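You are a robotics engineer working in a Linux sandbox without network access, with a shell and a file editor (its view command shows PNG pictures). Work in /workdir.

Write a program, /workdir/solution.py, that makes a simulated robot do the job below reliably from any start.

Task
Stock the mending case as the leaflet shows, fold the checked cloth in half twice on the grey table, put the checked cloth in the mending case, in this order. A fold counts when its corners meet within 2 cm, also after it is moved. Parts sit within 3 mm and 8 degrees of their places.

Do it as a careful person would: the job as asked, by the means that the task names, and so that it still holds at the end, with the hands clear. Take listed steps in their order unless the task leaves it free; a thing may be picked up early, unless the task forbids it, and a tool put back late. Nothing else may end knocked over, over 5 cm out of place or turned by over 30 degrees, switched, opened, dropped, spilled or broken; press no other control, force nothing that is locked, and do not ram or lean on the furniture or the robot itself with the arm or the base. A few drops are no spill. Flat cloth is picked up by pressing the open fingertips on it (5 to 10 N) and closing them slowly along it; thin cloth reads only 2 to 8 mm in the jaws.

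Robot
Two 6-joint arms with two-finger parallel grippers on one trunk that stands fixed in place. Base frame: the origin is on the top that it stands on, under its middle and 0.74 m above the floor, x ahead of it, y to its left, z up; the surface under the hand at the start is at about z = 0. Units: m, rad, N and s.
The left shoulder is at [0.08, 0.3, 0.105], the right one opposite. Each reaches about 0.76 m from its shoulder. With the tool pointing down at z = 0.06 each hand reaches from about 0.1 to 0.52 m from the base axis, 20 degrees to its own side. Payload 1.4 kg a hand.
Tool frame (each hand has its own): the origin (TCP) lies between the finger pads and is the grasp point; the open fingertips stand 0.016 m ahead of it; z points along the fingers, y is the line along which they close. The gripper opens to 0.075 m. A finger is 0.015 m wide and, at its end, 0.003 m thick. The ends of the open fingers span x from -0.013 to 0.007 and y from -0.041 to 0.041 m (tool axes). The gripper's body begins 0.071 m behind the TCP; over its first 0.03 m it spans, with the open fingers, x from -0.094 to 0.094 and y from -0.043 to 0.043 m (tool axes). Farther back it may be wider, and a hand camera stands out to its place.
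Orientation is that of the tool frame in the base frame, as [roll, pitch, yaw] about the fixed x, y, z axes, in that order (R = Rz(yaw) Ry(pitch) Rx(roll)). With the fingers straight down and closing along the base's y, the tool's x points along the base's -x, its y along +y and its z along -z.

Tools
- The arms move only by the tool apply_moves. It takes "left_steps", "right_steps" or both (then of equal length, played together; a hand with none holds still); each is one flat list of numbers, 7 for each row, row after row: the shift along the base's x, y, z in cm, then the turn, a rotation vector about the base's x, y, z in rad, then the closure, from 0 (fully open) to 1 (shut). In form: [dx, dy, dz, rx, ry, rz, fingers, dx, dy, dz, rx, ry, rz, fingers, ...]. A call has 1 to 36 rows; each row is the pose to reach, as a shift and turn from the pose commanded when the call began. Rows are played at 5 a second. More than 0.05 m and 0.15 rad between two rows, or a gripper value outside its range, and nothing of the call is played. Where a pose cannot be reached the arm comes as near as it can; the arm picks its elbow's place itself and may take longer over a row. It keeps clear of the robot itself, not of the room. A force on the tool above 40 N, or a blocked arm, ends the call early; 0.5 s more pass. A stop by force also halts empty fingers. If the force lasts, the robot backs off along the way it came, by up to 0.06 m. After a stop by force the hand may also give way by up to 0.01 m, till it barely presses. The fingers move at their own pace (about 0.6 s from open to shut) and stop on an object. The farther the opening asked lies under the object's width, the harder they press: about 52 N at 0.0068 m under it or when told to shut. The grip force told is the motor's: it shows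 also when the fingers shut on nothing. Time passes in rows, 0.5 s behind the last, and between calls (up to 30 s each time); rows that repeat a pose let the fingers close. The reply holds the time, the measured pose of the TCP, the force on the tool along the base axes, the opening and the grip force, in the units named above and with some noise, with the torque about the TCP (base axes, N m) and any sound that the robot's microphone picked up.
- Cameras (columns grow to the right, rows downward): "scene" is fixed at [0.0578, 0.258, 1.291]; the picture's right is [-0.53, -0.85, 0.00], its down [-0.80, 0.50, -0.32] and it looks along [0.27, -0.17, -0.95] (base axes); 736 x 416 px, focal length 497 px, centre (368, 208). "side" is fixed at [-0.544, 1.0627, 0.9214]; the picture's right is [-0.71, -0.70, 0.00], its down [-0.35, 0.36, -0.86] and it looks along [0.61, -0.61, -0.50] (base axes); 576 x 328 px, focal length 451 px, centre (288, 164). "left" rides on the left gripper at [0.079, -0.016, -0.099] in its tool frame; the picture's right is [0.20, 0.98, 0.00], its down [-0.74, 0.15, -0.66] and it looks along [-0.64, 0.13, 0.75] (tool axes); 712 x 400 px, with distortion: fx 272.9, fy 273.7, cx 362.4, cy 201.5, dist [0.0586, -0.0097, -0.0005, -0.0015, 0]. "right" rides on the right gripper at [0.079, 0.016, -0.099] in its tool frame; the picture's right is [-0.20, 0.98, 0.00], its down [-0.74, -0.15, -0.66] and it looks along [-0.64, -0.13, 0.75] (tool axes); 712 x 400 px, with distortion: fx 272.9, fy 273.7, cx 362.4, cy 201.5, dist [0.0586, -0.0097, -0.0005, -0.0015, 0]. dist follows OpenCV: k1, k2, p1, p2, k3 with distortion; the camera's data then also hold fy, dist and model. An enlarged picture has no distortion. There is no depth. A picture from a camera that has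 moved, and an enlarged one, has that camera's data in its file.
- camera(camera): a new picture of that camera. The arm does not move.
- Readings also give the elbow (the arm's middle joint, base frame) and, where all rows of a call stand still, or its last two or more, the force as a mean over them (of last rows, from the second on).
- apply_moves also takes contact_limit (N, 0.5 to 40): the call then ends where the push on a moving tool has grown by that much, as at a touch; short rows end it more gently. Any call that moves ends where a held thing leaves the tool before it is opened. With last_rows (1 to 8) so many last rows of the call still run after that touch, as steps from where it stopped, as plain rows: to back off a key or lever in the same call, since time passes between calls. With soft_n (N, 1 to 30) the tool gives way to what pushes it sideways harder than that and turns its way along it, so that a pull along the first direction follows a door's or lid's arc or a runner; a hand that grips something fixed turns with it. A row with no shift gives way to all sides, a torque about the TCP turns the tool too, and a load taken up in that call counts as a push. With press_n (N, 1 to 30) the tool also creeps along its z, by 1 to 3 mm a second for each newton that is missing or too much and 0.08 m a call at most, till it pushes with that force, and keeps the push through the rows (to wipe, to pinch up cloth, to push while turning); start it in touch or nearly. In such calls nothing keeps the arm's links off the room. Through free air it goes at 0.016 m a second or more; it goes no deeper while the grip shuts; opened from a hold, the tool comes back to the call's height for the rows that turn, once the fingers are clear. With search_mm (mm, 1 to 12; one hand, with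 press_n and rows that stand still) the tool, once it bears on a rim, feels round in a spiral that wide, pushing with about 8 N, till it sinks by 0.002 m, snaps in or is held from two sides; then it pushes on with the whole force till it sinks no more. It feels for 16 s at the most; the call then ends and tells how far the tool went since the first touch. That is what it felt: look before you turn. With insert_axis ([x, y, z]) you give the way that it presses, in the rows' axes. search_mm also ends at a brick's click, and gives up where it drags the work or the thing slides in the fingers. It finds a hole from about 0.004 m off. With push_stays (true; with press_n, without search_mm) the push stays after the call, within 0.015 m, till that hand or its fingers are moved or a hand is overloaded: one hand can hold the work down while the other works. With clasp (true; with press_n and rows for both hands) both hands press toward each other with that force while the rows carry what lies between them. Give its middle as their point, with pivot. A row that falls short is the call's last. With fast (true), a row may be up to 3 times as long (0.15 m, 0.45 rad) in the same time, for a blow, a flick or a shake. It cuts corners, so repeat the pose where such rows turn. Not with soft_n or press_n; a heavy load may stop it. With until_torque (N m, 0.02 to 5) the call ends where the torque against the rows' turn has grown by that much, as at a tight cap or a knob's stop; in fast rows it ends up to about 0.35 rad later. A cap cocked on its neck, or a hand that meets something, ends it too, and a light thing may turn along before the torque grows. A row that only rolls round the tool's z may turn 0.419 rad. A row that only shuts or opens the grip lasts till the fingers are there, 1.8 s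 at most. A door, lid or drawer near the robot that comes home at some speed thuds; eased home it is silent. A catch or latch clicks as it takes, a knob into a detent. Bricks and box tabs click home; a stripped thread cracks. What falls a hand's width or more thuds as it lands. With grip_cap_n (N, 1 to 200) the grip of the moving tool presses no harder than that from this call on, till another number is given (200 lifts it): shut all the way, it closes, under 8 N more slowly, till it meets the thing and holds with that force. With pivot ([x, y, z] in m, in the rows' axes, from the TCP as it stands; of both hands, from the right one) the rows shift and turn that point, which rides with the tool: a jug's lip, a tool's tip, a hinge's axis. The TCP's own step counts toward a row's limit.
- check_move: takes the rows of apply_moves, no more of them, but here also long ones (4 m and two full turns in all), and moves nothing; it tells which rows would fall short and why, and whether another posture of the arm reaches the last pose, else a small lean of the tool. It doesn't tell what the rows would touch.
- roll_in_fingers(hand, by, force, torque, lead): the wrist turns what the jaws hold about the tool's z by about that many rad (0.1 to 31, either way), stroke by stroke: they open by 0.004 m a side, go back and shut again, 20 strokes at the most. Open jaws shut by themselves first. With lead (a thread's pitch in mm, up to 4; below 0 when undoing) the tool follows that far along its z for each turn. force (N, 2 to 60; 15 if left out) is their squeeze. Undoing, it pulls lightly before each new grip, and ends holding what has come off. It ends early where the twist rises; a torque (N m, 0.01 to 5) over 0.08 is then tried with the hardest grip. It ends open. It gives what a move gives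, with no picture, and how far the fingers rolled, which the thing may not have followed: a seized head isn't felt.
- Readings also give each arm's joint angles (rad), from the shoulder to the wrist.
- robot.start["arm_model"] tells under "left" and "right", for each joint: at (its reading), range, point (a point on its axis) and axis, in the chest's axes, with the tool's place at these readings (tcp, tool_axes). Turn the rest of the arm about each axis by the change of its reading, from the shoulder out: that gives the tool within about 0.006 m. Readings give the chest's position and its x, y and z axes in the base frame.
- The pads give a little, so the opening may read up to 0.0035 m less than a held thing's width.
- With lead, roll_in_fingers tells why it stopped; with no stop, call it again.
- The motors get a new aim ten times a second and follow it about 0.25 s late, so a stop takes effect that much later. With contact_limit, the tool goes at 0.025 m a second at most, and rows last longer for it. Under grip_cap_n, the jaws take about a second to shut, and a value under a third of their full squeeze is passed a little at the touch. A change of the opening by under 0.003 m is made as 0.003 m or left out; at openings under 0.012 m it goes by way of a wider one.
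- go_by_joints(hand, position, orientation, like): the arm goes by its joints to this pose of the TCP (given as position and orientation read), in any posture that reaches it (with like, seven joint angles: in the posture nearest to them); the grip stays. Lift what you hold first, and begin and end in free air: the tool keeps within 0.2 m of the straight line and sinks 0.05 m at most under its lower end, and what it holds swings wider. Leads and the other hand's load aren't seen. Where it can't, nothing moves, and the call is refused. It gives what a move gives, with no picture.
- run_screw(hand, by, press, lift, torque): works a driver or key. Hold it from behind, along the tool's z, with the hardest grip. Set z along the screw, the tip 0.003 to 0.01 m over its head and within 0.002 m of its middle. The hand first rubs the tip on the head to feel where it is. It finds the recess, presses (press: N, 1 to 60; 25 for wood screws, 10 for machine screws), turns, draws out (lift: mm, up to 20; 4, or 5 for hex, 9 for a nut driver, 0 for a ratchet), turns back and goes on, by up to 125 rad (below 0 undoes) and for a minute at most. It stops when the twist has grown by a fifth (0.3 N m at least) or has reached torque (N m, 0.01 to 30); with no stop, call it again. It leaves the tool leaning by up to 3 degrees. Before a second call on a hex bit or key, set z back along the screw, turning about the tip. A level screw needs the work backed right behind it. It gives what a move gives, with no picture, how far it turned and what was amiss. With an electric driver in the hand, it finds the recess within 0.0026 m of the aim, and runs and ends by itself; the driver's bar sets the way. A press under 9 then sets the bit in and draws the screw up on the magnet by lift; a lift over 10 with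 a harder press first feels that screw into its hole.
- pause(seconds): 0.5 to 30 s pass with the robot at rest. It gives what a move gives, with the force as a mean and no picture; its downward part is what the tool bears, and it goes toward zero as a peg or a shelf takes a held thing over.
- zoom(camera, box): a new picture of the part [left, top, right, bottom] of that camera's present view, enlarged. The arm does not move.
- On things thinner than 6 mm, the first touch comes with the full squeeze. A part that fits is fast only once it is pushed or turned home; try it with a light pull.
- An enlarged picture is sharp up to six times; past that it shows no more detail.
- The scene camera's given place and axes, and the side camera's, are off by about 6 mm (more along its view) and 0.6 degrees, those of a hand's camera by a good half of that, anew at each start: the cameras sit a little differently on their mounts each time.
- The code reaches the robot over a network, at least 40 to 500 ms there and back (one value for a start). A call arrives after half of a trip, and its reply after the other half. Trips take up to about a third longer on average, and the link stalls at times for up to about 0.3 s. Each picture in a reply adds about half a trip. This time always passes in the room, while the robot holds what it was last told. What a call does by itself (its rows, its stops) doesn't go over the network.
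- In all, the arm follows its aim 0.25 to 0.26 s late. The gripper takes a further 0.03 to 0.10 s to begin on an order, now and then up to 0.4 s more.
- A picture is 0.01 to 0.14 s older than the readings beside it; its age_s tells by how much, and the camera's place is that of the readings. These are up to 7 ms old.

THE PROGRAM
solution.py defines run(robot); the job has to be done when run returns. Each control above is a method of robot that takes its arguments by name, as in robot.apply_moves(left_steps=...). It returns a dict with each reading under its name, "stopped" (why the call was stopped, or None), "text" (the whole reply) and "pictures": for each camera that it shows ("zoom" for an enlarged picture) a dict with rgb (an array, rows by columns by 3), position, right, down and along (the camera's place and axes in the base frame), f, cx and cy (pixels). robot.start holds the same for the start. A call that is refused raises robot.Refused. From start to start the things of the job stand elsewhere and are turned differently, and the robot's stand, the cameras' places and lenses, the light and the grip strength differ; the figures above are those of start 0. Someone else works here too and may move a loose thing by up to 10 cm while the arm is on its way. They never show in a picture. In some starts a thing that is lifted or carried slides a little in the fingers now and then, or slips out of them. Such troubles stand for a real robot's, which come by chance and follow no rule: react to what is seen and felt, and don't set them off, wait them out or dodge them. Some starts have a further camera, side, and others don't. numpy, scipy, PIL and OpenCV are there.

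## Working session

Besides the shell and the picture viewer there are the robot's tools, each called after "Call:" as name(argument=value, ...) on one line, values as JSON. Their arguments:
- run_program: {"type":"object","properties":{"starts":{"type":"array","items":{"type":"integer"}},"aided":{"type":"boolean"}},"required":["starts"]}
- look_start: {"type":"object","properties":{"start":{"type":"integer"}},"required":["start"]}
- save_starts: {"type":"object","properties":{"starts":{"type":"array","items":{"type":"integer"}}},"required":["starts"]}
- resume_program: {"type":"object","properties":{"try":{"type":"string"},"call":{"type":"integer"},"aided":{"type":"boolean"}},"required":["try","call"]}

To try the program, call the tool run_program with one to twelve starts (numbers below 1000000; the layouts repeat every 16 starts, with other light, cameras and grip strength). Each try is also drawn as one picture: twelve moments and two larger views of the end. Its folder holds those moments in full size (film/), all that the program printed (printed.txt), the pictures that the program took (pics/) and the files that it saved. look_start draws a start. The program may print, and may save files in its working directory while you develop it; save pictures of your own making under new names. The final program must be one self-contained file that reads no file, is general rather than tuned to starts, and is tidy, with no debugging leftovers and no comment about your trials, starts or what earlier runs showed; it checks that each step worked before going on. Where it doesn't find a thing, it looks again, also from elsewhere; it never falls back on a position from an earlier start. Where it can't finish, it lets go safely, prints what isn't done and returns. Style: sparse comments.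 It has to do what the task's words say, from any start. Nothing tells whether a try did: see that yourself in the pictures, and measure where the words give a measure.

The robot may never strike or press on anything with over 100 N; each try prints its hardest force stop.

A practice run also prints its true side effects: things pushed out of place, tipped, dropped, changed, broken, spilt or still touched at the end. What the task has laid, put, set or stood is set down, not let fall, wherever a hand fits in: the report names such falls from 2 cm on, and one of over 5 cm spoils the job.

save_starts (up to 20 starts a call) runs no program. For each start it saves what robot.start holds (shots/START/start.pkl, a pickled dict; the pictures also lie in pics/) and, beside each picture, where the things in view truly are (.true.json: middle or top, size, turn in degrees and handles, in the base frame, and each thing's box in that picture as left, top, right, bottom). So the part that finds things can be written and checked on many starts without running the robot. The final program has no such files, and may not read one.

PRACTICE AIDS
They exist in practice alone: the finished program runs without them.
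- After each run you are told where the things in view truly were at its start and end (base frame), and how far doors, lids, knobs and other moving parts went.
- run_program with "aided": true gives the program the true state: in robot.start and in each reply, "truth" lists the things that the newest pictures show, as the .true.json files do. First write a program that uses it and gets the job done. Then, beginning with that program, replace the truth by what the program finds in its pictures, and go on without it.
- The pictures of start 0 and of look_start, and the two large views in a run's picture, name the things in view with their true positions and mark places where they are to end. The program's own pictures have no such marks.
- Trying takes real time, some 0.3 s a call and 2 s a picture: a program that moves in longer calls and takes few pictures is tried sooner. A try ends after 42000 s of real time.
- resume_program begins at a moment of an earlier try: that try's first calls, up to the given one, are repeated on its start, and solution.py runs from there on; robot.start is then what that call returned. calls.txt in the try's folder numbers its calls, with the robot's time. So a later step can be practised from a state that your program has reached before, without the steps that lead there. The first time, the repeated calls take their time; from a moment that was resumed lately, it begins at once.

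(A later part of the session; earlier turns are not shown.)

```bash
cd /workdir && cat src/3_room.py && cat src/dev_hooks.py && cat ed.py
```

```text
# --------------------------------------------------------------- obstacles

def box_distance(points, low, high):
    beyond = np.maximum(np.subtract(low, points), points - high)
    return norm(np.maximum(beyond, 0)) + np.minimum(beyond.max(-1), 0)


def rod_distance(points, foot, axis, radius, length):
    along = (points - foot) @ axis
    aside = np.sqrt(np.maximum(((points - foot) ** 2).sum(-1) - along ** 2, 0)) - radius
    beyond = np.maximum(-along, along - length)
    return (np.hypot(np.maximum(aside, 0), np.maximum(beyond, 0))
            + np.minimum(np.maximum(aside, beyond), 0))


def body_distance(points):
    """Distance to the robot's fixed parts."""
    near = [rod_distance(points, np.array([-.015, 0, 0]), Z, .05, .1),
            rod_distance(points, np.array([-.015, 0, .05]), unit(Z - .15 * X), .04, .9)]
    near += [box_distance(points - flat(place(root)), [-.036, -.1, 0], [.036, .1, .075]) for root in ROOTS.values()]
    return np.min(near, 0)


def self_clearance(side, joints, balls):
    """Room between a hand and the robot's body, its own shoulder and its upper arm."""
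    frames = links(ROOTS[side], joints)
    shoulder = ROOTS[side] @ pose(0 * Z, rot(np.outer(joints[:, 0], Z)))
    points = [apply(frame, balls[:, :3]) for frame in
              (frames[3], inverse(shoulder) @ frames[3], inverse(frames[0]) @ frames[3])]
    near = [body_distance(points[0]),
            box_distance(points[1], [-.04, -.03, -.03], [.06, .03, .027]),
            box_distance(points[2], [-.044, -.026, -.03], [.044, .026, .264])]
    return (np.min(near, 0) - balls[:, 3]).min(-1)


def case_distance(points):
    """Distance to the case, for points in its frame."""
    mirrored = np.stack([points[..., 0], abs(points[..., 1]), points[..., 2]], -1)
    boxes = [([CASE_FRONT, -1, 0], [TRAY_FRONT, CASE_SIDE, BOARD]),
             ([TRAY_FRONT, -1, 0], [CASE_BACK, CASE_SIDE, TRAY_FLOOR]),
             ([TRAY_FRONT, -1, 0], [TRAY_FRONT + WALL, CASE_SIDE, WALL_TOP]),
             ([CASE_BACK - WALL, -1, 0], [CASE_BACK, CASE_SIDE, WALL_TOP]),
             ([TRAY_FRONT, CASE_SIDE - WALL, 0], [CASE_BACK, CASE_SIDE, WALL_TOP])]
    radii = {'needle tube': .0115, 'thimble': .007, **dict.fromkeys(THREADS, .003)}
    return np.min([box_distance(mirrored, *box) for box in boxes]
                  + [rod_distance(points, flat(np.array(SEATS[name][:3])), Z, radius, SEATS[name][2])
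                     for name, radius in radii.items()], 0)


TABLE_HALF = np.array([.4, .6, 0])
LEAFLET = np.array([[0, .21, 0], [0, -.21, 0], [.098, -.21, .285], [.098, .21, .285]])


def best_fitting(merit, *stages):
    """Grid search for x, y and yaw, each stage round the best of the one before."""
    best = np.zeros(3)
    for axes in stages:
        states = best + grid(*axes)
        merits = np.concatenate([merit(planar(some)) for some in np.array_split(states, 20)])
        best = states[merits.argmax()]
    return planar(best), merits.max()


def find_table(view):
    points, tangents = border(rectangle(-TABLE_HALF[0], TABLE_HALF[0], TABLE_HALF[1], 0), 50)

    def merit(frames):
        agreement, shown = alignment(view, apply(frames, points), tangents)
        return (agreement * shown).mean(1)
    return best_fitting(merit, (np.arange(.15, .4, .005), span(.26, .005), [0]),
                        (span(.006, .002), span(.006, .002), span(.015, .005)))


def find_leaflet(view):
    points, tangents = border(LEAFLET, 14)
    inward = unit(np.cross(np.cross(tangents, LEAFLET.mean(0) - points), tangents))
    light = np.log(view.soft.mean(2) + 10)
    drawings = grid([.3], np.linspace(-.17, .17, 9), np.linspace(.04, .2, 5))
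    drawings[:, 0] = drawings[:, 2] * LEAFLET[2, 0] / LEAFLET[2, 2]

    def merit(frames):
        inner, outer = (view.project(apply(frames, points + k * inward)) for k in (.004, -.008))
        step = np.clip((lookup(light, inner) - lookup(light, outer)) / .2, -1, 1)
        drawn = lookup(view.colour('wood') * view.free, view.project(apply(frames, drawings))).mean(1)
        return (step * view.shows(outer)).mean(1) + np.minimum(drawn, .25)
    return best_fitting(merit, (np.arange(.4, .7, .007), span(.6, .012), span(.3, .04)),
                        (span(.008, .002), span(.012, .002), span(.04, .01)))


class Room:
    """What stands where, as far as it has been seen."""

    def __init__(self):
        self.table = self.leaflet = self.case = None
        self.parts = []

    def on_table(self, points, margin=0.):
        return (abs(apply(inverse(self.table), points)) < TABLE_HALF - margin)[..., :2].all(-1)

    def grounded(self, points):
        """The points let down onto the table or the floor of the case."""
        inside = (abs(apply(inverse(self.case), points) - TRAY_MIDDLE)[..., :2] < CASE_SIDE).all(-1)
        return flat(points) + np.multiply.outer(inside, TRAY_FLOOR * Z)

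    def far_distance(self, points):
        """Distance to the leaflet and to the walls that may stand behind and beside the table."""
        local = apply(inverse(self.table), points)
        walls = np.minimum(TABLE_HALF[0] - local[..., 0], TABLE_HALF[1] + .04 - abs(local[..., 1]))
        if self.leaflet is None:
            return walls
        local = apply(inverse(self.leaflet), points)
        slope = unit(LEAFLET[2] - LEAFLET[1])
        local[..., 0] = local[..., 0] * slope[2] - local[..., 2] * slope[0]
        return np.minimum(walls, box_distance(local, [0, -.21, -1], [.15, .21, .29]))

    def distance(self, points, without=None):
        near = self.far_distance(points)
        low = points[..., 2] < .12
        things = [part.distance(points[low]) for part in self.parts if part is not without]
        if self.case is not None:
            things.append(case_distance(apply(inverse(self.case), points[low])))
        near[low] = np.min([near[low]] + things, 0)
        return near

    def in_sight(self, part, eyes):
        """From which places nothing stands before the part."""
        rays = part.middle + unit(eyes - part.middle)[:, None] * np.arange(.02, .16, .01)[:, None]
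        return np.minimum(self.distance(rays, part), body_distance(rays)).min(1) > .008

    def free_spots(self, step):
        spots = apply(self.table, grid(span(TABLE_HALF[0], step), span(TABLE_HALF[1], step), [0]))
        near = [self.far_distance(spots), body_distance(spots), case_distance(apply(inverse(self.case), spots))]
        return spots[np.min(near, 0) > .002]


import pickle, time, sys, traceback
np.set_printoptions(precision=4, suppress=True, linewidth=250)
D = dict(n=0, clock=0, truth=[], log=None, views=None, nv=0, all={})
def dev(*a, level=1):
    if D['log'] is None: D['log'] = open('log.txt', 'w')
    def f(x):
        if isinstance(x, (np.ndarray, float, np.floating)): return np.round(np.asarray(x, float), 1 if np.nanmax(np.abs(x), initial=0) > 3.2 else 4)
        return x
    if level <= 2: print(f"{D['n']} {D['clock']:.0f}s", ' ' * (level - 1) * 3, *map(f, a), file=D['log'], flush=True)
def keep(view, camera):
    if D['views'] is None: D['views'] = open('views.pkl', 'wb')
    rig = camera.rig; arm = getattr(rig, camera.name) if camera.name != 'scene' else None
    who = [f.name for f in traceback.extract_stack()[-7:-2] if f.name not in ('look', 'take')]
    view.number = D['nv']; D['nv'] += 1
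    pickle.dump(dict(n=D['n'], camera=camera.name, focal=view.focal, centre=view.centre, frame=view.frame, cast=view.cast, screens=view.screens, truth=D['truth'], who=who,
                     case=rig.room.case, table=rig.room.table, leaflet=rig.room.leaflet, tool=arm and arm.tool, mount=arm and arm.mount, gap=arm and arm.gap, read=arm and arm.read_joints(),
                     held=arm and arm.held and (arm.held.name, arm.held.foot, arm.held.axis), parts=[(p.name, p.foot, p.axis, p.known) for p in rig.room.parts]), D['views']); D['views'].flush()
    dev('view', view.number, camera.name, who[-1], level=2)
def note_call(rig, control, arguments, reply):
    D['n'] += 1; D['clock'] = reply.get('clock', D['clock'])
    if control in ('zoom', 'camera'): D['truth'] = reply.get('truth', []); rig.room.case is not None and true_corners(rig)
    if control == 'apply_moves':
        extra = [l for l in reply['text'].split('\n') if not l.startswith(('left_', 'right_', 'clock', 'chest', 'truth')) and 'joints allow' not in l]
        opts = {k: v for k, v in arguments.items() if 'steps' not in k}
        for h in ('left', 'right'):
            if h + '_steps' in arguments:
                dev('move', h[0], len(arguments[h + '_steps']) // 7, opts or '', place(getattr(rig, h).tool) * 1000, 'F', reply[h + '_contact_force'], 'gap', reply[h + '_finger_gap'], reply[h + '_finger_force'], *extra, level=1 if extra and not opts else 2)
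def save_state(obj, rig, tag):
    robot, rig.robot = rig.robot, None
    def plain(o, memo={}):
        return o
    class P(pickle.Pickler):
        def persistent_id(self, o):
            return o.__name__ if isinstance(o, type) and globals().get(o.__name__) is o and o.__module__ == Rig.__module__ else None
    with open(f'state_{tag}.pkl', 'wb') as f: P(f).dump(obj)
    rig.robot = robot; dev('STATE', tag)
def load_state(data):
    import io
    class U(pickle.Unpickler):
        def persistent_load(self, name): return globals()[name]
    return U(io.BytesIO(data)).load()
def resume(robot):
    robot.start = {**robot.start, **robot.pause(seconds=.5)} if 'left_position' not in robot.start else robot.start
    st = min(map(load_state, globals().get('STATES') or [STATE]), key=lambda s: sum(norm(np.array(getattr(s, 'rig', s).reading[k]) - robot.start[k]) for k in ('left_position', 'right_position')) + .01 * abs(getattr(s, 'rig', s).reading['clock'] - robot.start['clock'])); rig = getattr(st, 'rig', st); rig.robot = robot; rig.call('pause', seconds=.5)
    for a in rig.arms:
        a.opening = a.gap if a.read('finger_force') < 3 else 0
        if norm(place(a.aim) - place(a.read_pose)) > .012: a.retake_aim()
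    return st, rig
def dev_cloth(tag):
    for c in D['truth']:
        if c['name'] == 'checked cloth':
            C = np.array(c['own_corners']) * 1000; d = np.sort(norm(C[:, None] - C)[np.triu_indices(4, 1)]); d = d[d < 120]
            show = lambda v: ','.join(str(int(round(x))) for x in v)
            if len(d) == 2:
                text = ' '.join(f'{i}{j}:{show(C[j, :2] - C[i, :2])} z{show(C[[i, j], 2])}' for i in range(4) for j in range(i + 1, 4) if norm(C[i] - C[j]) < 120)
            elif len(d) == 6: text = f'@{show(C[:, :2].mean(0))} ' + ' '.join(f'{i}:{show(C[i] - C[0])}' for i in (3, 2, 1))
            else: text = ' '.join(map(show, C))
            dev('cloth', tag, '|', text, '| max', int(d.max(initial=0)), c['top_z'], c['lies_open'])
def true_corners(rig):
    for c in D['truth']:
        if c['name'] == 'mending case' and 'top' in c: D['tcase'] = np.array([c['top'][0] - .18, c['top'][1], 0])
    for c in D['truth']:
        if c['name'] == 'checked cloth' and 'tcase' in D: return apply(rig.room.case, np.array(c['own_corners']) - D['tcase'])
def dev_corner(arm, corner):
    C = true_corners(arm.rig)
    if corner is None: dev('corner', arm.side, None)
    elif C is not None:
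        e = (C - corner) * 1000; dev('corner', arm.side[0], traceback.extract_stack()[-3].name, *[f'{i}:{x[0]:.0f},{x[1]:.0f},{x[2]:.0f}' for i, x in enumerate(e) if norm(x) < 45])
def dev_held(arms):
    C = true_corners(arms[0].rig)
    if C is not None: dev('held', *[f'{a.side[0]}{i}:{x[0]:.0f},{x[1]:.0f},{x[2]:.0f}' for a in arms for i, x in enumerate(apply(inverse(a.tool), C) * 1000) if norm(x) < 70], 'gaps', *[a.gap * 1000 for a in arms])
def dev_now(rig, tag):
    if T.get('now'): rig.call('camera', camera='scene'); C = true_corners(rig); dev('now', tag, *[f'{x[0]:.0f},{x[1]:.0f},{x[2]:.0f}' for x in C * 1000], '|', *[f'{x[0]:.0f},{x[1]:.0f},{x[2]:.0f}' for a in rig.arms for x in [tip(a.tool) * 1000]])
def dev_room(arm, tools):
    if not T.get('room'): return
    j = backward(arm.root, np.array(tools)); hand = np.vstack([finger_balls(arm.gap), HAND_BALLS * arm.mirror]); sets = (*LINK_BALLS, hand)
    pts = np.concatenate([apply(f, b[:, :3]) for f, b in zip(links(arm.root, j), sets)], 1)
    d = arm.room.distance(pts) - np.vstack(sets)[:, 3]; own = self_clearance(arm.side, j, hand).min(); m = np.minimum(j - LOWER, UPPER - j).min()
    if d.min() < .012 or own < .012 or m < .02: dev('TIGHT', arm.side[0], [f.name for f in traceback.extract_stack()[-6:-2]], round(d.min() * 1000), pts.reshape(-1, 3)[d.argmin()].round(2), 'own', round(own * 1000), 'range', round(m, 2))
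def virtual_parts(rig):
    rig.room.parts = [Part(n, apply(rig.room.case, [*SEATS[n][:2], SEATS[n][3]])) for n in ORDER]
def dev_look(arms):
    if T.get('look'): [arm.look() for arm in arms]
def sub(f,a,b,n=1):
    p='/workdir/src/'+f; s=open(p).read(); assert s.count(a)>=1,(f,a[:60]); assert n==0 or s.count(a)==n,(f,a[:60],s.count(a)); open(p,'w').write(s.replace(a,b))
def between(f,a,b,new):
    """replace from a up to (not including) b; b=None: to the end"""
    p='/workdir/src/'+f; s=open(p).read(); assert s.count(a)==1,(f,a,s.count(a)); i=s.index(a); j=len(s) if b is None else s.index(b,i+1); open(p,'w').write(s[:i]+new+s[j:])
```

```bash
cd /workdir && cat src/2_vision.py
```

```text
# ---------------------------------------------------------------- pictures

TABLE_TINT = np.array([-.015, -.07])
# log(R/G) and log(B/G) in neutral light, their tolerances, and brightness against the table
COLOURS = {
    'wood': (.26, -.43, .13, .2, .3, 2.5),
    'pink disc': (.6, .16, .2, .16, .3, 2.5),
    'orange disc': (.58, -.7, .16, .28, .3, 2.5),
    'teal disc': (-.65, -.06, .35, .14, .2, 2),
    'brown disc': (.38, -.28, .12, .2, .15, .7),
    'grey disc': (-.02, -.02, .12, .12, .25, 1.3),
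    'pink': (.58, .16, .36, .18, .15, 1.8),
    'orange': (.6, -.66, .24, .42, .15, 1.8),
    'teal': (-.62, -.02, .45, .15, .1, 1.5),
    'brown': (.24, -.19, .2, .19, .1, .75),
    'grey': (-.05, .01, .08, .09, .2, .85),
    'red': (1.25, -.15, .6, .28, .1, 2),
    'yellow': (.13, -1.25, .09, .75, .3, 2.5),
    'gold': (.26, -1.25, .1, .6, .15, 1.6),
    'green': (-.72, -.53, .4, .28, .1, 1.5),
    'white': (0, -.06, .13, .17, .9, 5),
    'clear': (0, -.05, .15, .15, .55, 5),
}


def blur(image, sigma):
    return cv2.GaussianBlur(image, (0, 0), sigma)


def lookup(image, pixels):
    spots = pixels.reshape(-1, 2).astype(np.float32)
    padded = np.vstack([spots, np.zeros((1024 - len(spots) % 1024, 2), np.float32)])
    values = cv2.remap(image, padded.reshape(-1, 1024, 2), None, cv2.INTER_LINEAR,
                       borderMode=cv2.BORDER_REPLICATE)
    return values.reshape(len(padded), -1)[:len(spots)].reshape(pixels.shape[:-1] + image.shape[2:])


def tint(rgb):
    return np.log((rgb[..., ::2] + 3) / (rgb[..., 1:2] + 3))


def grey_of(rgb):
    """The colour of the unsaturated surroundings in a picture."""
    pixels = rgb[::4, ::4].reshape(-1, 3).astype(np.float32)
    dull = pixels[(norm(tint(pixels) - TABLE_TINT) < .27) & (pixels.mean(1) > .8 * pixels.mean())]
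    return np.median(dull if len(dull) > 200 else pixels, 0)


class View:
    """A picture without distortion, and where it was taken from."""

    def __init__(self, rgb, focal, centre, frame, cast, screens=()):
        self.rgb, self.focal, self.centre = rgb.astype(np.float32), focal, np.array(centre)
        self.frame, self.cast, self.screens = frame, cast, screens
        self.size = np.array(rgb.shape[1::-1])
        self.soft = blur(self.rgb, .8)
        self.level = grey_of(self.rgb).mean()
        self.maps = {}
        hidden = np.zeros(rgb.shape[:2], np.uint8)
        for corners in screens:
            hull = cv2.convexHull(self.project(corners, np.eye(4)).round().astype(np.int32))
            cv2.fillConvexPoly(hidden, hull, 1)
        self.free = 1 - cv2.dilate(hidden, np.ones((5, 5))).astype(np.float32)
        self.free[:3] = self.free[-3:] = self.free[:, :3] = self.free[:, -3:] = 0

    @property
    def eye(self):
        return place(self.frame)

    def project(self, points, frame=None):
        frame = self.frame if frame is None else frame
        local = (points - place(frame)) @ frame[:3, :3]
        return self.centre - .5 + self.focal * local[..., :2] / np.maximum(local[..., 2:], .005)

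    def ground(self, pixels, height):
        slopes = (pixels + .5 - self.centre) / self.focal
        rays = slopes @ self.frame[:3, :2].T + self.frame[:3, 2]
        return self.eye + rays * (height - self.eye[2]) / np.minimum(rays[..., 2:], -1e-3)

    def shows(self, pixels):
        return lookup(self.free, pixels) > .5

    def scale(self, points):
        """Pixels per metre."""
        return self.focal / np.maximum((points - self.eye) @ self.frame[:3, 2], .03)

    def reduced(self, factor):
        if factor > .8:
            return self
        rgb = cv2.resize(self.rgb, None, fx=factor, fy=factor, interpolation=cv2.INTER_AREA)
        return View(rgb, self.focal * factor, self.centre * factor, self.frame, self.cast, self.screens)

    @cached_property
    def tints(self):
        return np.moveaxis(tint(self.soft) - self.cast, 2, 0).astype(np.float32)

    @cached_property
    def blueness(self):
        red, blue = self.tints
        return np.clip((blue - red - .06) / .1, 0, 1) * (blue > .03) * (self.soft.mean(2) > .15 * self.level)

    def colour(self, name):
        if name not in self.maps:
            red, blue, red_room, blue_room, dark, bright = COLOURS[name]
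            light = np.log(self.soft.mean(2) / self.level + .01)
            off = (((self.tints[0] - red) / red_room) ** 2 + ((self.tints[1] - blue) / blue_room) ** 2
                   + ((light - np.clip(light, np.log(dark), np.log(bright))) / .25) ** 2)
            self.maps[name] = (1 / (1 + off ** 3)).astype(np.float32)
        return self.maps[name]

    @cached_property
    def grain(self):
        """Direction of the colour edges as a doubled angle, fading out where they are weak."""
        light = np.log(self.soft + 15)
        dx, dy = (cv2.Sobel(light, -1, *order) / 8 for order in ((1, 0), (0, 1)))
        sums = blur(np.dstack([(dx * dx - dy * dy).sum(2), 2 * (dx * dy).sum(2), (dx * dx + dy * dy).sum(2)]), .7)
        return sums[..., :2] / (sums[..., 2:] + .03 ** 2)

    def edges(self, points, tangents, reach, steps=None):
        """The edge nearest to each outline point: which were found, where, and their normals.

        steps holds the expected change of colour across each edge, zero where it is unknown.
        """
        pixels = self.project(points)
        along = unit(self.project(points + 1e-4 * tangents) - pixels)
        across = along[:, ::-1] * [-1, 1]
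        reach = np.clip(reach * self.scale(points), 2, 24)[:, None]
        offsets = span(reach.max() + 2, .5)
        spots = pixels[:, None] + across[:, None] * offsets[:, None]
        colours = sum(lookup(self.soft, spots + along[:, None] * k) for k in (-1.5, 0, 1.5)) / 3
        slopes, offsets = colours[:, 2:] - colours[:, :-2], offsets[1:-1]
        power = norm(slopes)
        if steps is not None:
            power = np.where(norm(steps)[:, None] > 0, (slopes * unit(steps)[:, None]).sum(2), power)
        before, peak, after = power[:, :-2], power[:, 1:-1], power[:, 2:]
        offsets = offsets[1:-1]
        merit = (np.minimum(peak, .12 * self.level) * (peak >= before) * (peak >= after)
                 * np.maximum(1 - .75 * (offsets / reach) ** 2, 0))
        best = np.arange(len(points)), merit.argmax(1)
        before, peak, after = before[best], peak[best], after[best]
        offset = offsets[best[1]] + .25 * (before - after) / np.minimum(before - 2 * peak + after, -1e-6)
        found = (merit[best] > .018 * self.level) & self.shows(pixels)
        return found, (pixels + across * offset[:, None])[found], across[found]


def ring(centre, radius, count):
    angles = np.arange(count) * 2 * PI / count
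    out = np.c_[np.cos(angles), np.sin(angles), 0 * angles]
    return centre + radius * out, np.cross(Z, out)


def stretch(start, end, count):
    points = np.linspace(start, end, count + 2)[1:-1]
    return points, np.tile(unit(np.subtract(end, start)), (count, 1))


def border(corners, count):
    sides = [stretch(a, b, count) for a, b in zip(corners, np.roll(corners, -1, 0))]
    return np.vstack([side[0] for side in sides]), np.vstack([side[1] for side in sides])


def rectangle(low_x, high_x, half_y, height):
    return np.array([[low_x, -half_y, height], [high_x, -half_y, height],
                     [high_x, half_y, height], [low_x, half_y, height]])


def planar(states):
    """Frames on the table from rows of x, y and yaw."""
    return pose(flat(states), rot(np.multiply.outer(states[..., 2], Z)))


def alignment(view, points, tangents):
    """How well the picture's edges run along an outline, point by point."""
    pixels = view.project(points)
    along = unit(view.project(points + 1e-4 * tangents) - pixels)
    grain = lookup(view.grain, pixels)
    agreement = (grain[..., 0] * (along[..., 1] ** 2 - along[..., 0] ** 2)
                 - grain[..., 1] * 2 * along[..., 0] * along[..., 1])
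    return agreement, view.shows(pixels)


# ---------------------------------------------------------------- the case

# The case's frame lies on the table under the middle peg, with x towards the tray.
BOARD, WALL_TOP, TRAY_FLOOR = .011, .026, .005
CASE_FRONT, CASE_BACK, CASE_SIDE, TRAY_FRONT, WALL = -.023, .297, .117, .063, .006
TRAY_MIDDLE = np.array([.18, 0, TRAY_FLOOR])
THREADS = ('pink', 'orange', 'teal', 'brown', 'grey')
DISC_RGB = np.array([[165, 82, 110], [180, 95, 48], [52, 118, 112], [84, 56, 46], [88, 90, 90]])
WOOD_RGB = np.array([130, 93, 57])
# x, y, height of the mouth, height of the part's foot when home
SEATS = {name: (0, .09 - .045 * i, .034, BOARD) for i, name in enumerate(THREADS)}
SEATS.update({'pin pot': (.041, -.016, BOARD, .005), 'tape measure': (.041, -.084, BOARD, .005),
              'needle tube': (.042, .042, .023, .005), 'thimble': (.042, .09, .023, BOARD)})


def case_marks():
    """Edges on the case: points, tangents, colour steps, the side that hides them, importance."""
    marks = []

    def add(outline, step=0 * X, hidden_from=0 * X, main=False):
        marks.append(np.hstack([*outline, np.tile([*step, *hidden_from, main], (len(outline[0]), 1))]))

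    for name, rgb in zip(THREADS, DISC_RGB):
        add(ring([0, SEATS[name][1], .0112], .01697, 48), WOOD_RGB - rgb, main=True)
        add(ring([0, SEATS[name][1], .034], .00185, 8))
    for name, radius, count in (('pin pot', .01435, 30), ('tape measure', .01835, 36),
                                ('needle tube', .0113, 20), ('needle tube', .0082, 20),
                                ('thimble', .0046, 12)):
        add(ring(SEATS[name][:3], radius, count))
    board, tray = rectangle(CASE_FRONT, .05, CASE_SIDE, BOARD), rectangle(TRAY_FRONT, CASE_BACK, CASE_SIDE, WALL_TOP)
    for corners, i, count in ((board, 3, 36), (board, 0, 12), (board, 2, 12), (tray, 0, 30), (tray, 1, 24), (tray, 2, 30)):
        points, tangents = stretch(corners[i], corners[i - 3], count)
        outward = np.cross(tangents[0], Z)
        add((points, tangents), [-1, 0, 1], outward, True)
        add((flat(points), tangents), [-1, 0, 1], -outward, True)
    add(stretch(tray[3], tray[0], 30), -np.ones(3))
    add(stretch(tray[3] + WALL * X, tray[0] + WALL * X, 30), np.ones(3))
    return np.vstack(marks)


CASE_MARKS = case_marks()


def case_likeness(view, frames):
    """How well the picture's colours agree with a case at each of the frames."""
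    def share(colour, points):
        pixels = view.project(apply(frames, points))
        return np.where(view.shows(pixels), lookup(view.colour(colour), pixels), .25).mean(1)

    discs = [share(name + ' disc', ring([0, SEATS[name][1], BOARD], .012, 6)[0]) for name in THREADS]
    inside = np.vstack([border(rectangle(-.019, .28, .112, BOARD), 7)[0],
                        grid([.021, .06], np.linspace(-.1, .1, 5), [BOARD])])
    wood = share('wood', inside) - share('wood', border(rectangle(-.04, .33, .15, BOARD), 5)[0])
    return np.average([*discs, wood], 0, [1, 1, 1, 1, .4, 2])


def find_case(view):
    """The case's rough frame anywhere on the table, or None."""
    spots = grid(np.arange(-.1, .75, .008), np.arange(-.85, .85, .008), [BOARD])
    pixels = view.project(spots)
    states = []
    for name in ('teal', 'pink'):
        strength = lookup(view.colour(name + ' disc'), pixels) * view.shows(pixels)
        for spot, yaw in product(spots[np.argsort(-strength)[:40]], span(PI, .07)):
            states.append(flat(spot - rot(yaw * Z) @ Y * SEATS[name][1]) + yaw * Z)
    best = states[case_likeness(view, planar(np.array(states))).argmax()]
    frames = planar(best + grid(span(.012, .002), span(.012, .002), span(.08, .02)))
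    merit = case_likeness(view, frames)
    dev('case likeness', merit.max())  #D
    return frames[merit.argmax()] if merit.max() > .45 else None


def spot_case(view, case):
    """The case's rough frame in a view whose own frame may be some degrees off."""
    def frames(changes):
        return pose(view.eye + changes[..., :3], rot(changes[..., 3:])) @ pose(-view.eye) @ case

    random = np.random.default_rng(0)
    changes = random.normal(0, np.repeat([.015, .06], 3), (6000, 6))
    for _ in range(7):
        best = changes[np.argsort(-case_likeness(view, frames(changes)))[:40]]
        changes = random.multivariate_normal(best.mean(0), 1.5 * np.cov(best.T), 1200)
    return frames(best.mean(0))


def fit_case(view, case, doubt=.004, blockers=()):
    """The camera's frame in the case's frame, fitted to the case's edges; None if they don't fit."""
    local = inverse(case) @ view.frame
    given, guess = view.frame, local.copy()
    marks = CASE_MARKS[((place(local) - CASE_MARKS[:, :3]) * CASE_MARKS[:, 9:12]).sum(1) <= 0]
    for part in blockers:
        marks = marks[~part.hides(apply(case, marks[:, :3]), view.eye)]
    reaches = [r for r in (.012, .008, .005, .003) if r <= 2 * doubt] + [.002, .0012, .0008]
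    for reach in reaches:
        used = marks[marks[:, 12] > 0] if reach > .002 else marks
        view.frame = local
        shown = view.shows(view.project(used[:, :3])).sum()
        found, pixels, across = view.edges(used[:, :3], used[:, 3:6], reach, used[:, 6:9])
        noise = max(.4, reach * np.median(view.scale(used[:, :3])) / 4)
        view.frame = given
        if found.sum() < 40:
            return None

        def misses(change):
            frame = nudged(local, change)
            miss = ((view.project(used[found, :3], frame) - pixels) * across).sum(1)
            return np.r_[miss / noise, (place(frame) - place(guess)) / doubt]
        fit = least_squares(misses, np.zeros(6), loss='cauchy', x_scale=.003, max_nfev=15)
        local = nudged(local, fit.x)
    good = (abs(fit.fun[:-3]) * noise < .8).sum()
    dev('case fit', good, shown, level=2)  #D
    return local if good > max(60, .62 * shown) else None
```

```bash
cd /workdir && cp src/6_stock.py old/6_stock_v1.py && cat > e.py <<'EOF'
from ed import *
f='4_parts.py'
sub(f,"def __init__(self, radius, height, width, reach, arcs, flanks, patches):","def __init__(self, radius, height, width, reach, arcs, flanks, patches, flank_step=0):")
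sub(f,"rows = [(r, z, share, kind, when, 0, step) for","rows = [(r, z, share, kind, when, 0, *np.ones(3) * step) for")
sub(f,"""rows += [(r, z, side, FLANK, ALWAYS, (r1 - r0) / (z1 - z0), 0) for r0, z0, r1, z1 in flanks
                 for r, z in np.linspace([r0, z0], [r1, z1], 3 + int((z1 - z0) / 3)) for side in (1, -1)]
        self.edge = np.array(rows) / [1e3, 1e3, 1, 1, 1, 1, 1]""","""rows += [(r, z, side, FLANK, ALWAYS, (r1 - r0) / (z1 - z0), *np.ones(3) * side * flank_step)
                 for r0, z0, r1, z1 in flanks for r, z in np.linspace([r0, z0], [r1, z1], 3 + int((z1 - z0) / 3))
                 for side in (1, -1)]
        self.edge = np.array(rows) / np.r_[1e3, 1e3, np.ones(7)]""")
sub(f,"""SHAPES['tape measure'] = Shape(
    18, 16, 36, 8.5,
    [(17.75, 15.6, FAR, TOP_SEEN, 0), (16.85, 16.1, NEAR, TOP_SEEN, 1), (17.2, 16, NEAR, TOP_HIDDEN, 0),
     (17.75, .9, NEAR, ALWAYS, 0), (17.5, .3, FAR, FOOT_SEEN, 0)],
    [(17.95, 2, 17.95, 14)],
    [('yellow', 18, (4, 11), NEAR, ALWAYS), ('yellow', 13, (16,), FAR, TOP_SEEN)])""","""SHAPES['tape measure'] = Shape(
    18, 16, 36, 8.5,
    [(17.75, 15.6, FAR, TOP_SEEN, OFF_YELLOW), (16.85, 16.1, NEAR, TOP_SEEN, 1), (17.2, 16, NEAR, TOP_HIDDEN, 0),
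     (17.75, .9, NEAR, ALWAYS, OFF_YELLOW), (17.5, .3, FAR, FOOT_SEEN, 0)],
    [(17.95, 2, 17.95, 14)],
    [('yellow', 18, (4, 11), NEAR, ALWAYS), ('yellow', 13, (16,), FAR, TOP_SEEN)], OFF_YELLOW)""")
sub(f,"ALWAYS, TOP_SEEN, TOP_HIDDEN, FOOT_SEEN = range(4)\n","ALWAYS, TOP_SEEN, TOP_HIDDEN, FOOT_SEEN = range(4)\nOFF_YELLOW = np.array([0, -.27, 1])\n")
sub(f,"""        steps = np.outer(part.shape.edge[:, 6], np.ones(3))
        found, pixels, across = view.edges(points[shown], tangents[shown], reach, steps[shown])""","""        found, pixels, across = view.edges(points[shown], tangents[shown], reach, part.shape.edge[shown, 6:])""")

f='5_robot.py'
sub(f,"""        at_ends = np.maximum(self.clearance([start, end], held=self.held), [-.06, -.01]) - .002
""","""        at_ends = self.clearance([start, end], held=self.held)
        at_ends = np.maximum(at_ends * (at_ends > -1), [-.06, -.01]) - .002
""")

f='6_stock.py'
sub(f,'''    def inspect(self, part):
        """Name a part from a close and slanting view, or strike it off."""
        arm = self.arm
''','''    def face(self, part):
        """Go where the hand camera has a close and slanting view of the part."""
        arm = self.arm
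''')
sub(f,'''        self.room.parts.remove(part)
        found = self.detect(arm.look(around(part, .025)), part.foot * [1, 1, 0] + grid(span(.018, .003), span(.018, .003), [0]))
''','''
    def inspect(self, part):
        """Name a part from near by, or strike it off."""
        self.face(part)
        self.room.parts.remove(part)
        spots = self.room.grounded(part.foot + grid(span(.018, .003), span(.018, .003), [0]))
        found = self.detect(self.arm.look(around(part, .025)), spots)
''')
sub(f,"""                self.search()
        raise Trouble('it was not found')""","""                self.search()
            else:
                break
        raise Trouble('it was not found')""")
sub(f,"""        costs = 2 * abs(leans - .1) + .4 * abs(turns) + .02 / np.clip(room, 1e-4, .012)
        order""","""        strain = np.nan_to_num(np.maximum(-.62 - backward(arm.root, tools)[:, 2], 0))
        costs = 2 * abs(leans - .1) + .4 * abs(turns) + .02 / np.clip(room, 1e-4, .012) + 20 * strain
        if part is without:
            costs += 3 * ~self.room.in_sight(part, place(tools @ arm.mount))
        order""")
between(f,"        all_leans = np.arange(-.5, .81, .1)\n","        cost, tool, spare = min(",'''        for all_leans in (np.arange(-.5, .81, .1), np.arange(-.55, 1, .025)):
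            _, leans, costs = self.holds(Part(part.name, self.seat(part.name)), all_leans, .008, part)
            seat_costs = dict(zip(leans[::-1], costs[::-1]))
            options = [(cost + seat_costs.get(lean, 50) + .02 / spare, tool, spare)
                       for spare in (.028, .016) for tool, lean, cost in zip(*self.holds(part, all_leans, spare, part))]
            if options:
                break
        else:
            raise Trouble('it cannot be reached')
''')
sub(f,"'lean', np.arccos(-tool[2, 2]), spare)","'lean', np.arccos(min(1, -tool[2, 2])), spare)")
sub(f,"""        guess = best_guess(rough, part.name, part.foot + grid(span(reach, .002), span(reach, .002), span(.006, .006)), part.axis)
        guess = best_guess(rough, part.name, guess.foot + grid(*[span(.004, .001)] * 3), part.axis)
        fitted = fit_part(view, guess, .005, .002) if guess.merit > .2 else guess
""","""        guess = best_guess(rough, part.name, part.foot + grid(span(reach, .002), span(reach, .002), [0]), part.axis)
        guess = best_guess(rough, part.name, guess.foot + grid(span(.003, .0005), span(.003, .0005), [0]), part.axis)
        fitted = fit_part(view, guess, .003, .002) if guess.merit > .2 else guess
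""")
sub(f,"        arm.glide(shifted(arm.goal, .022 * Z), .008)\n","        arm.glide(arm.raised(arm.goal, .022), .008)\n")
sub(f,"""            arm.quiver(line(hover, shifted(hover, -.0085 * Z), rows=10), 1.15)
            part, case = self.held_in_case(case)
            if part.foot[2] < top - .003:
""","""            part, case = self.push_down(.0105, case)
            if .001 < top - part.foot[2] < .0035:
                part, case = self.push_down(.004, case)
            if part.foot[2] < top - .003:
""")
sub(f,"flat([x, y, top] - on_rim + scatter) * .8)","flat([x, y, top] - on_rim + scatter) * (.6 if attempt else .8))")
sub(f,"""            arm.quiver(line(arm.goal, shifted(arm.goal, (bottom - .004 - part.foot[2]) * Z), .002, rows=6), 1.1)
            part, case = self.held_in_case(case)
""","""            part, case = self.push_down(part.foot[2] - bottom + .004, case)
""")
sub(f,"    def insert(self):\n","""    def push_down(self, depth, case):
        self.arm.quiver(line(self.arm.goal, shifted(self.arm.goal, -depth * Z), .001 if depth < .011 else .002, rows=6), 1.15)
        return self.held_in_case(case)

    def insert(self):
""")
between(f,"        self.check_seat(self.release(), case)\n","    def release(self):",'''        part = self.release()
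        if not self.sits(part, case):
            self.face(part)
            if not self.sits(part, self.room.case):
                raise Trouble('it does not sit in its place')
        part.foot, part.axis = self.seat(name), Z

    def sits(self, part, case):
        case, seat = self.see_case(case), self.seat(part.name)
        view = self.arm.look(around(part, .008))
        view.frame = self.room.case @ inverse(case) @ view.frame
        seen = fit_part(view, Part(part.name, seat), .0001, .02)
        dev('SEATED', seen, (seen.foot - seat) * 1000)  #D
        return seen.merit > .4 and norm(seen.foot - seat) < .0017 and seen.axis[2] > np.cos(.1)

''')
between(f,"        raise Trouble(f'{name}: {reason}')\n",None,'''        self.recover()
        return f'set the {name}{" spool" * (name in THREADS)} in its place ({reason})'

    def stock_all(self):
        """Stock the case in the leaflet's order. Returns what could not be done."""
        while len(self.room.parts) < len(ORDER) and self.searches < 5:
            self.search()
        return [fault for fault in map(self.stock, ORDER) if fault]
''')
sub(f,"""    def stock(self, name):
""","""    def stock(self, name):
        save_state(self, self.rig, name[:4].strip())  #D
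""")
EOF
python3 e.py && cat src/1_geometry.py | sed -n 1,120p
```

```text
"""Stock the mending case, fold the checked cloth twice and lay it in the case."""
from contextlib import suppress
from functools import cached_property, partial
from itertools import islice, product

import cv2
import numpy as np
from scipy.optimize import least_squares, linear_sum_assignment
from scipy.spatial.transform import Rotation, Slerp

PI = np.pi
X, Y, Z = np.eye(3)


class Trouble(Exception):
    """A step did not work."""


class Stopped(Trouble):
    """The robot broke off a move."""


# ---------------------------------------------------------------- geometry

def norm(v):
    return np.linalg.norm(v, axis=-1)


def unit(v):
    return v / np.maximum(norm(v), 1e-9)[..., None]


def rot(vector):
    return Rotation.from_rotvec(vector).as_matrix()


def rotvec(matrix):
    return Rotation.from_matrix(matrix[..., :3, :3]).as_rotvec()


def pose(position, matrix=np.eye(3)):
    position = np.asarray(position, float)
    frame = np.zeros(np.broadcast_shapes(position.shape[:-1], matrix.shape[:-2]) + (4, 4))
    frame[..., :3, :3], frame[..., :3, 3], frame[..., 3, 3] = matrix[..., :3, :3], position, 1
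    return frame


def place(frame):
    return frame[..., :3, 3]


def apply(frame, points):
    points = np.asarray(points, float)
    if frame.ndim == 2:
        return points @ frame[:3, :3].T + place(frame)
    return points @ frame[:, :3, :3].swapaxes(1, 2) + place(frame)[:, None]


def inverse(frame):
    return np.linalg.inv(frame)


def shifted(frame, by):
    return pose(by) @ frame


def backed(tools, distance):
    return tools @ pose(-distance * Z)


def nudged(frame, change):
    return pose(place(frame) + change[:3], rot(change[3:6]) @ frame[:3, :3])


def flat(v):
    return v * [1, 1, 0]


def heading(v):
    return np.arctan2(v[..., 1], v[..., 0])


def grid(*axes):
    return np.stack(np.meshgrid(*axes, indexing='ij'), -1).reshape(-1, len(axes)).astype(float)


def span(reach, step):
    return np.arange(-round(reach / step), round(reach / step) + 1) * step


def line(start, end, step=.02, turn=.1, rows=1):
    """Poses on the straight way from start (left out) to end."""
    change = np.r_[place(end) - place(start), rotvec(end @ inverse(start))]
    rows = int(np.ceil(max(norm(change[:3]) / step, norm(change[3:]) / turn, rows)))
    return [nudged(start, change * (i + 1) / rows) for i in range(rows)]


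# -------------------------------------------------------------- kinematics

ROOTS = {'left': pose([.06, .3, .105]), 'right': pose([.06, -.3, .105])}
DOWN = np.diag([-1., 1., -1.])
WRIST = np.array([-.044, 0, -.1663])
CAMERA = pose([.078, .017, -.0997], rot([-.5154, -.632, 1.6906]))
TIP = .016
OPEN = .075
LOWER = np.array([-2.583, -1.536, -1.536, -3.107, -1.536, -2.059])
UPPER = np.array([2.583, 2.059, 1.483, -.035, 1.536, 2.059])


def hand_down(yaw, lean=0.):
    """Fingers down, camera looking along yaw; a positive lean points them ahead."""
    return rot(np.multiply.outer(yaw, Z)) @ rot(-np.multiply.outer(lean, Y)) @ DOWN


def tip(tools):
    return place(tools) + TIP * tools[..., :3, 2]


def at_tip(points, matrices):
    return backed(pose(points, matrices), TIP)
```

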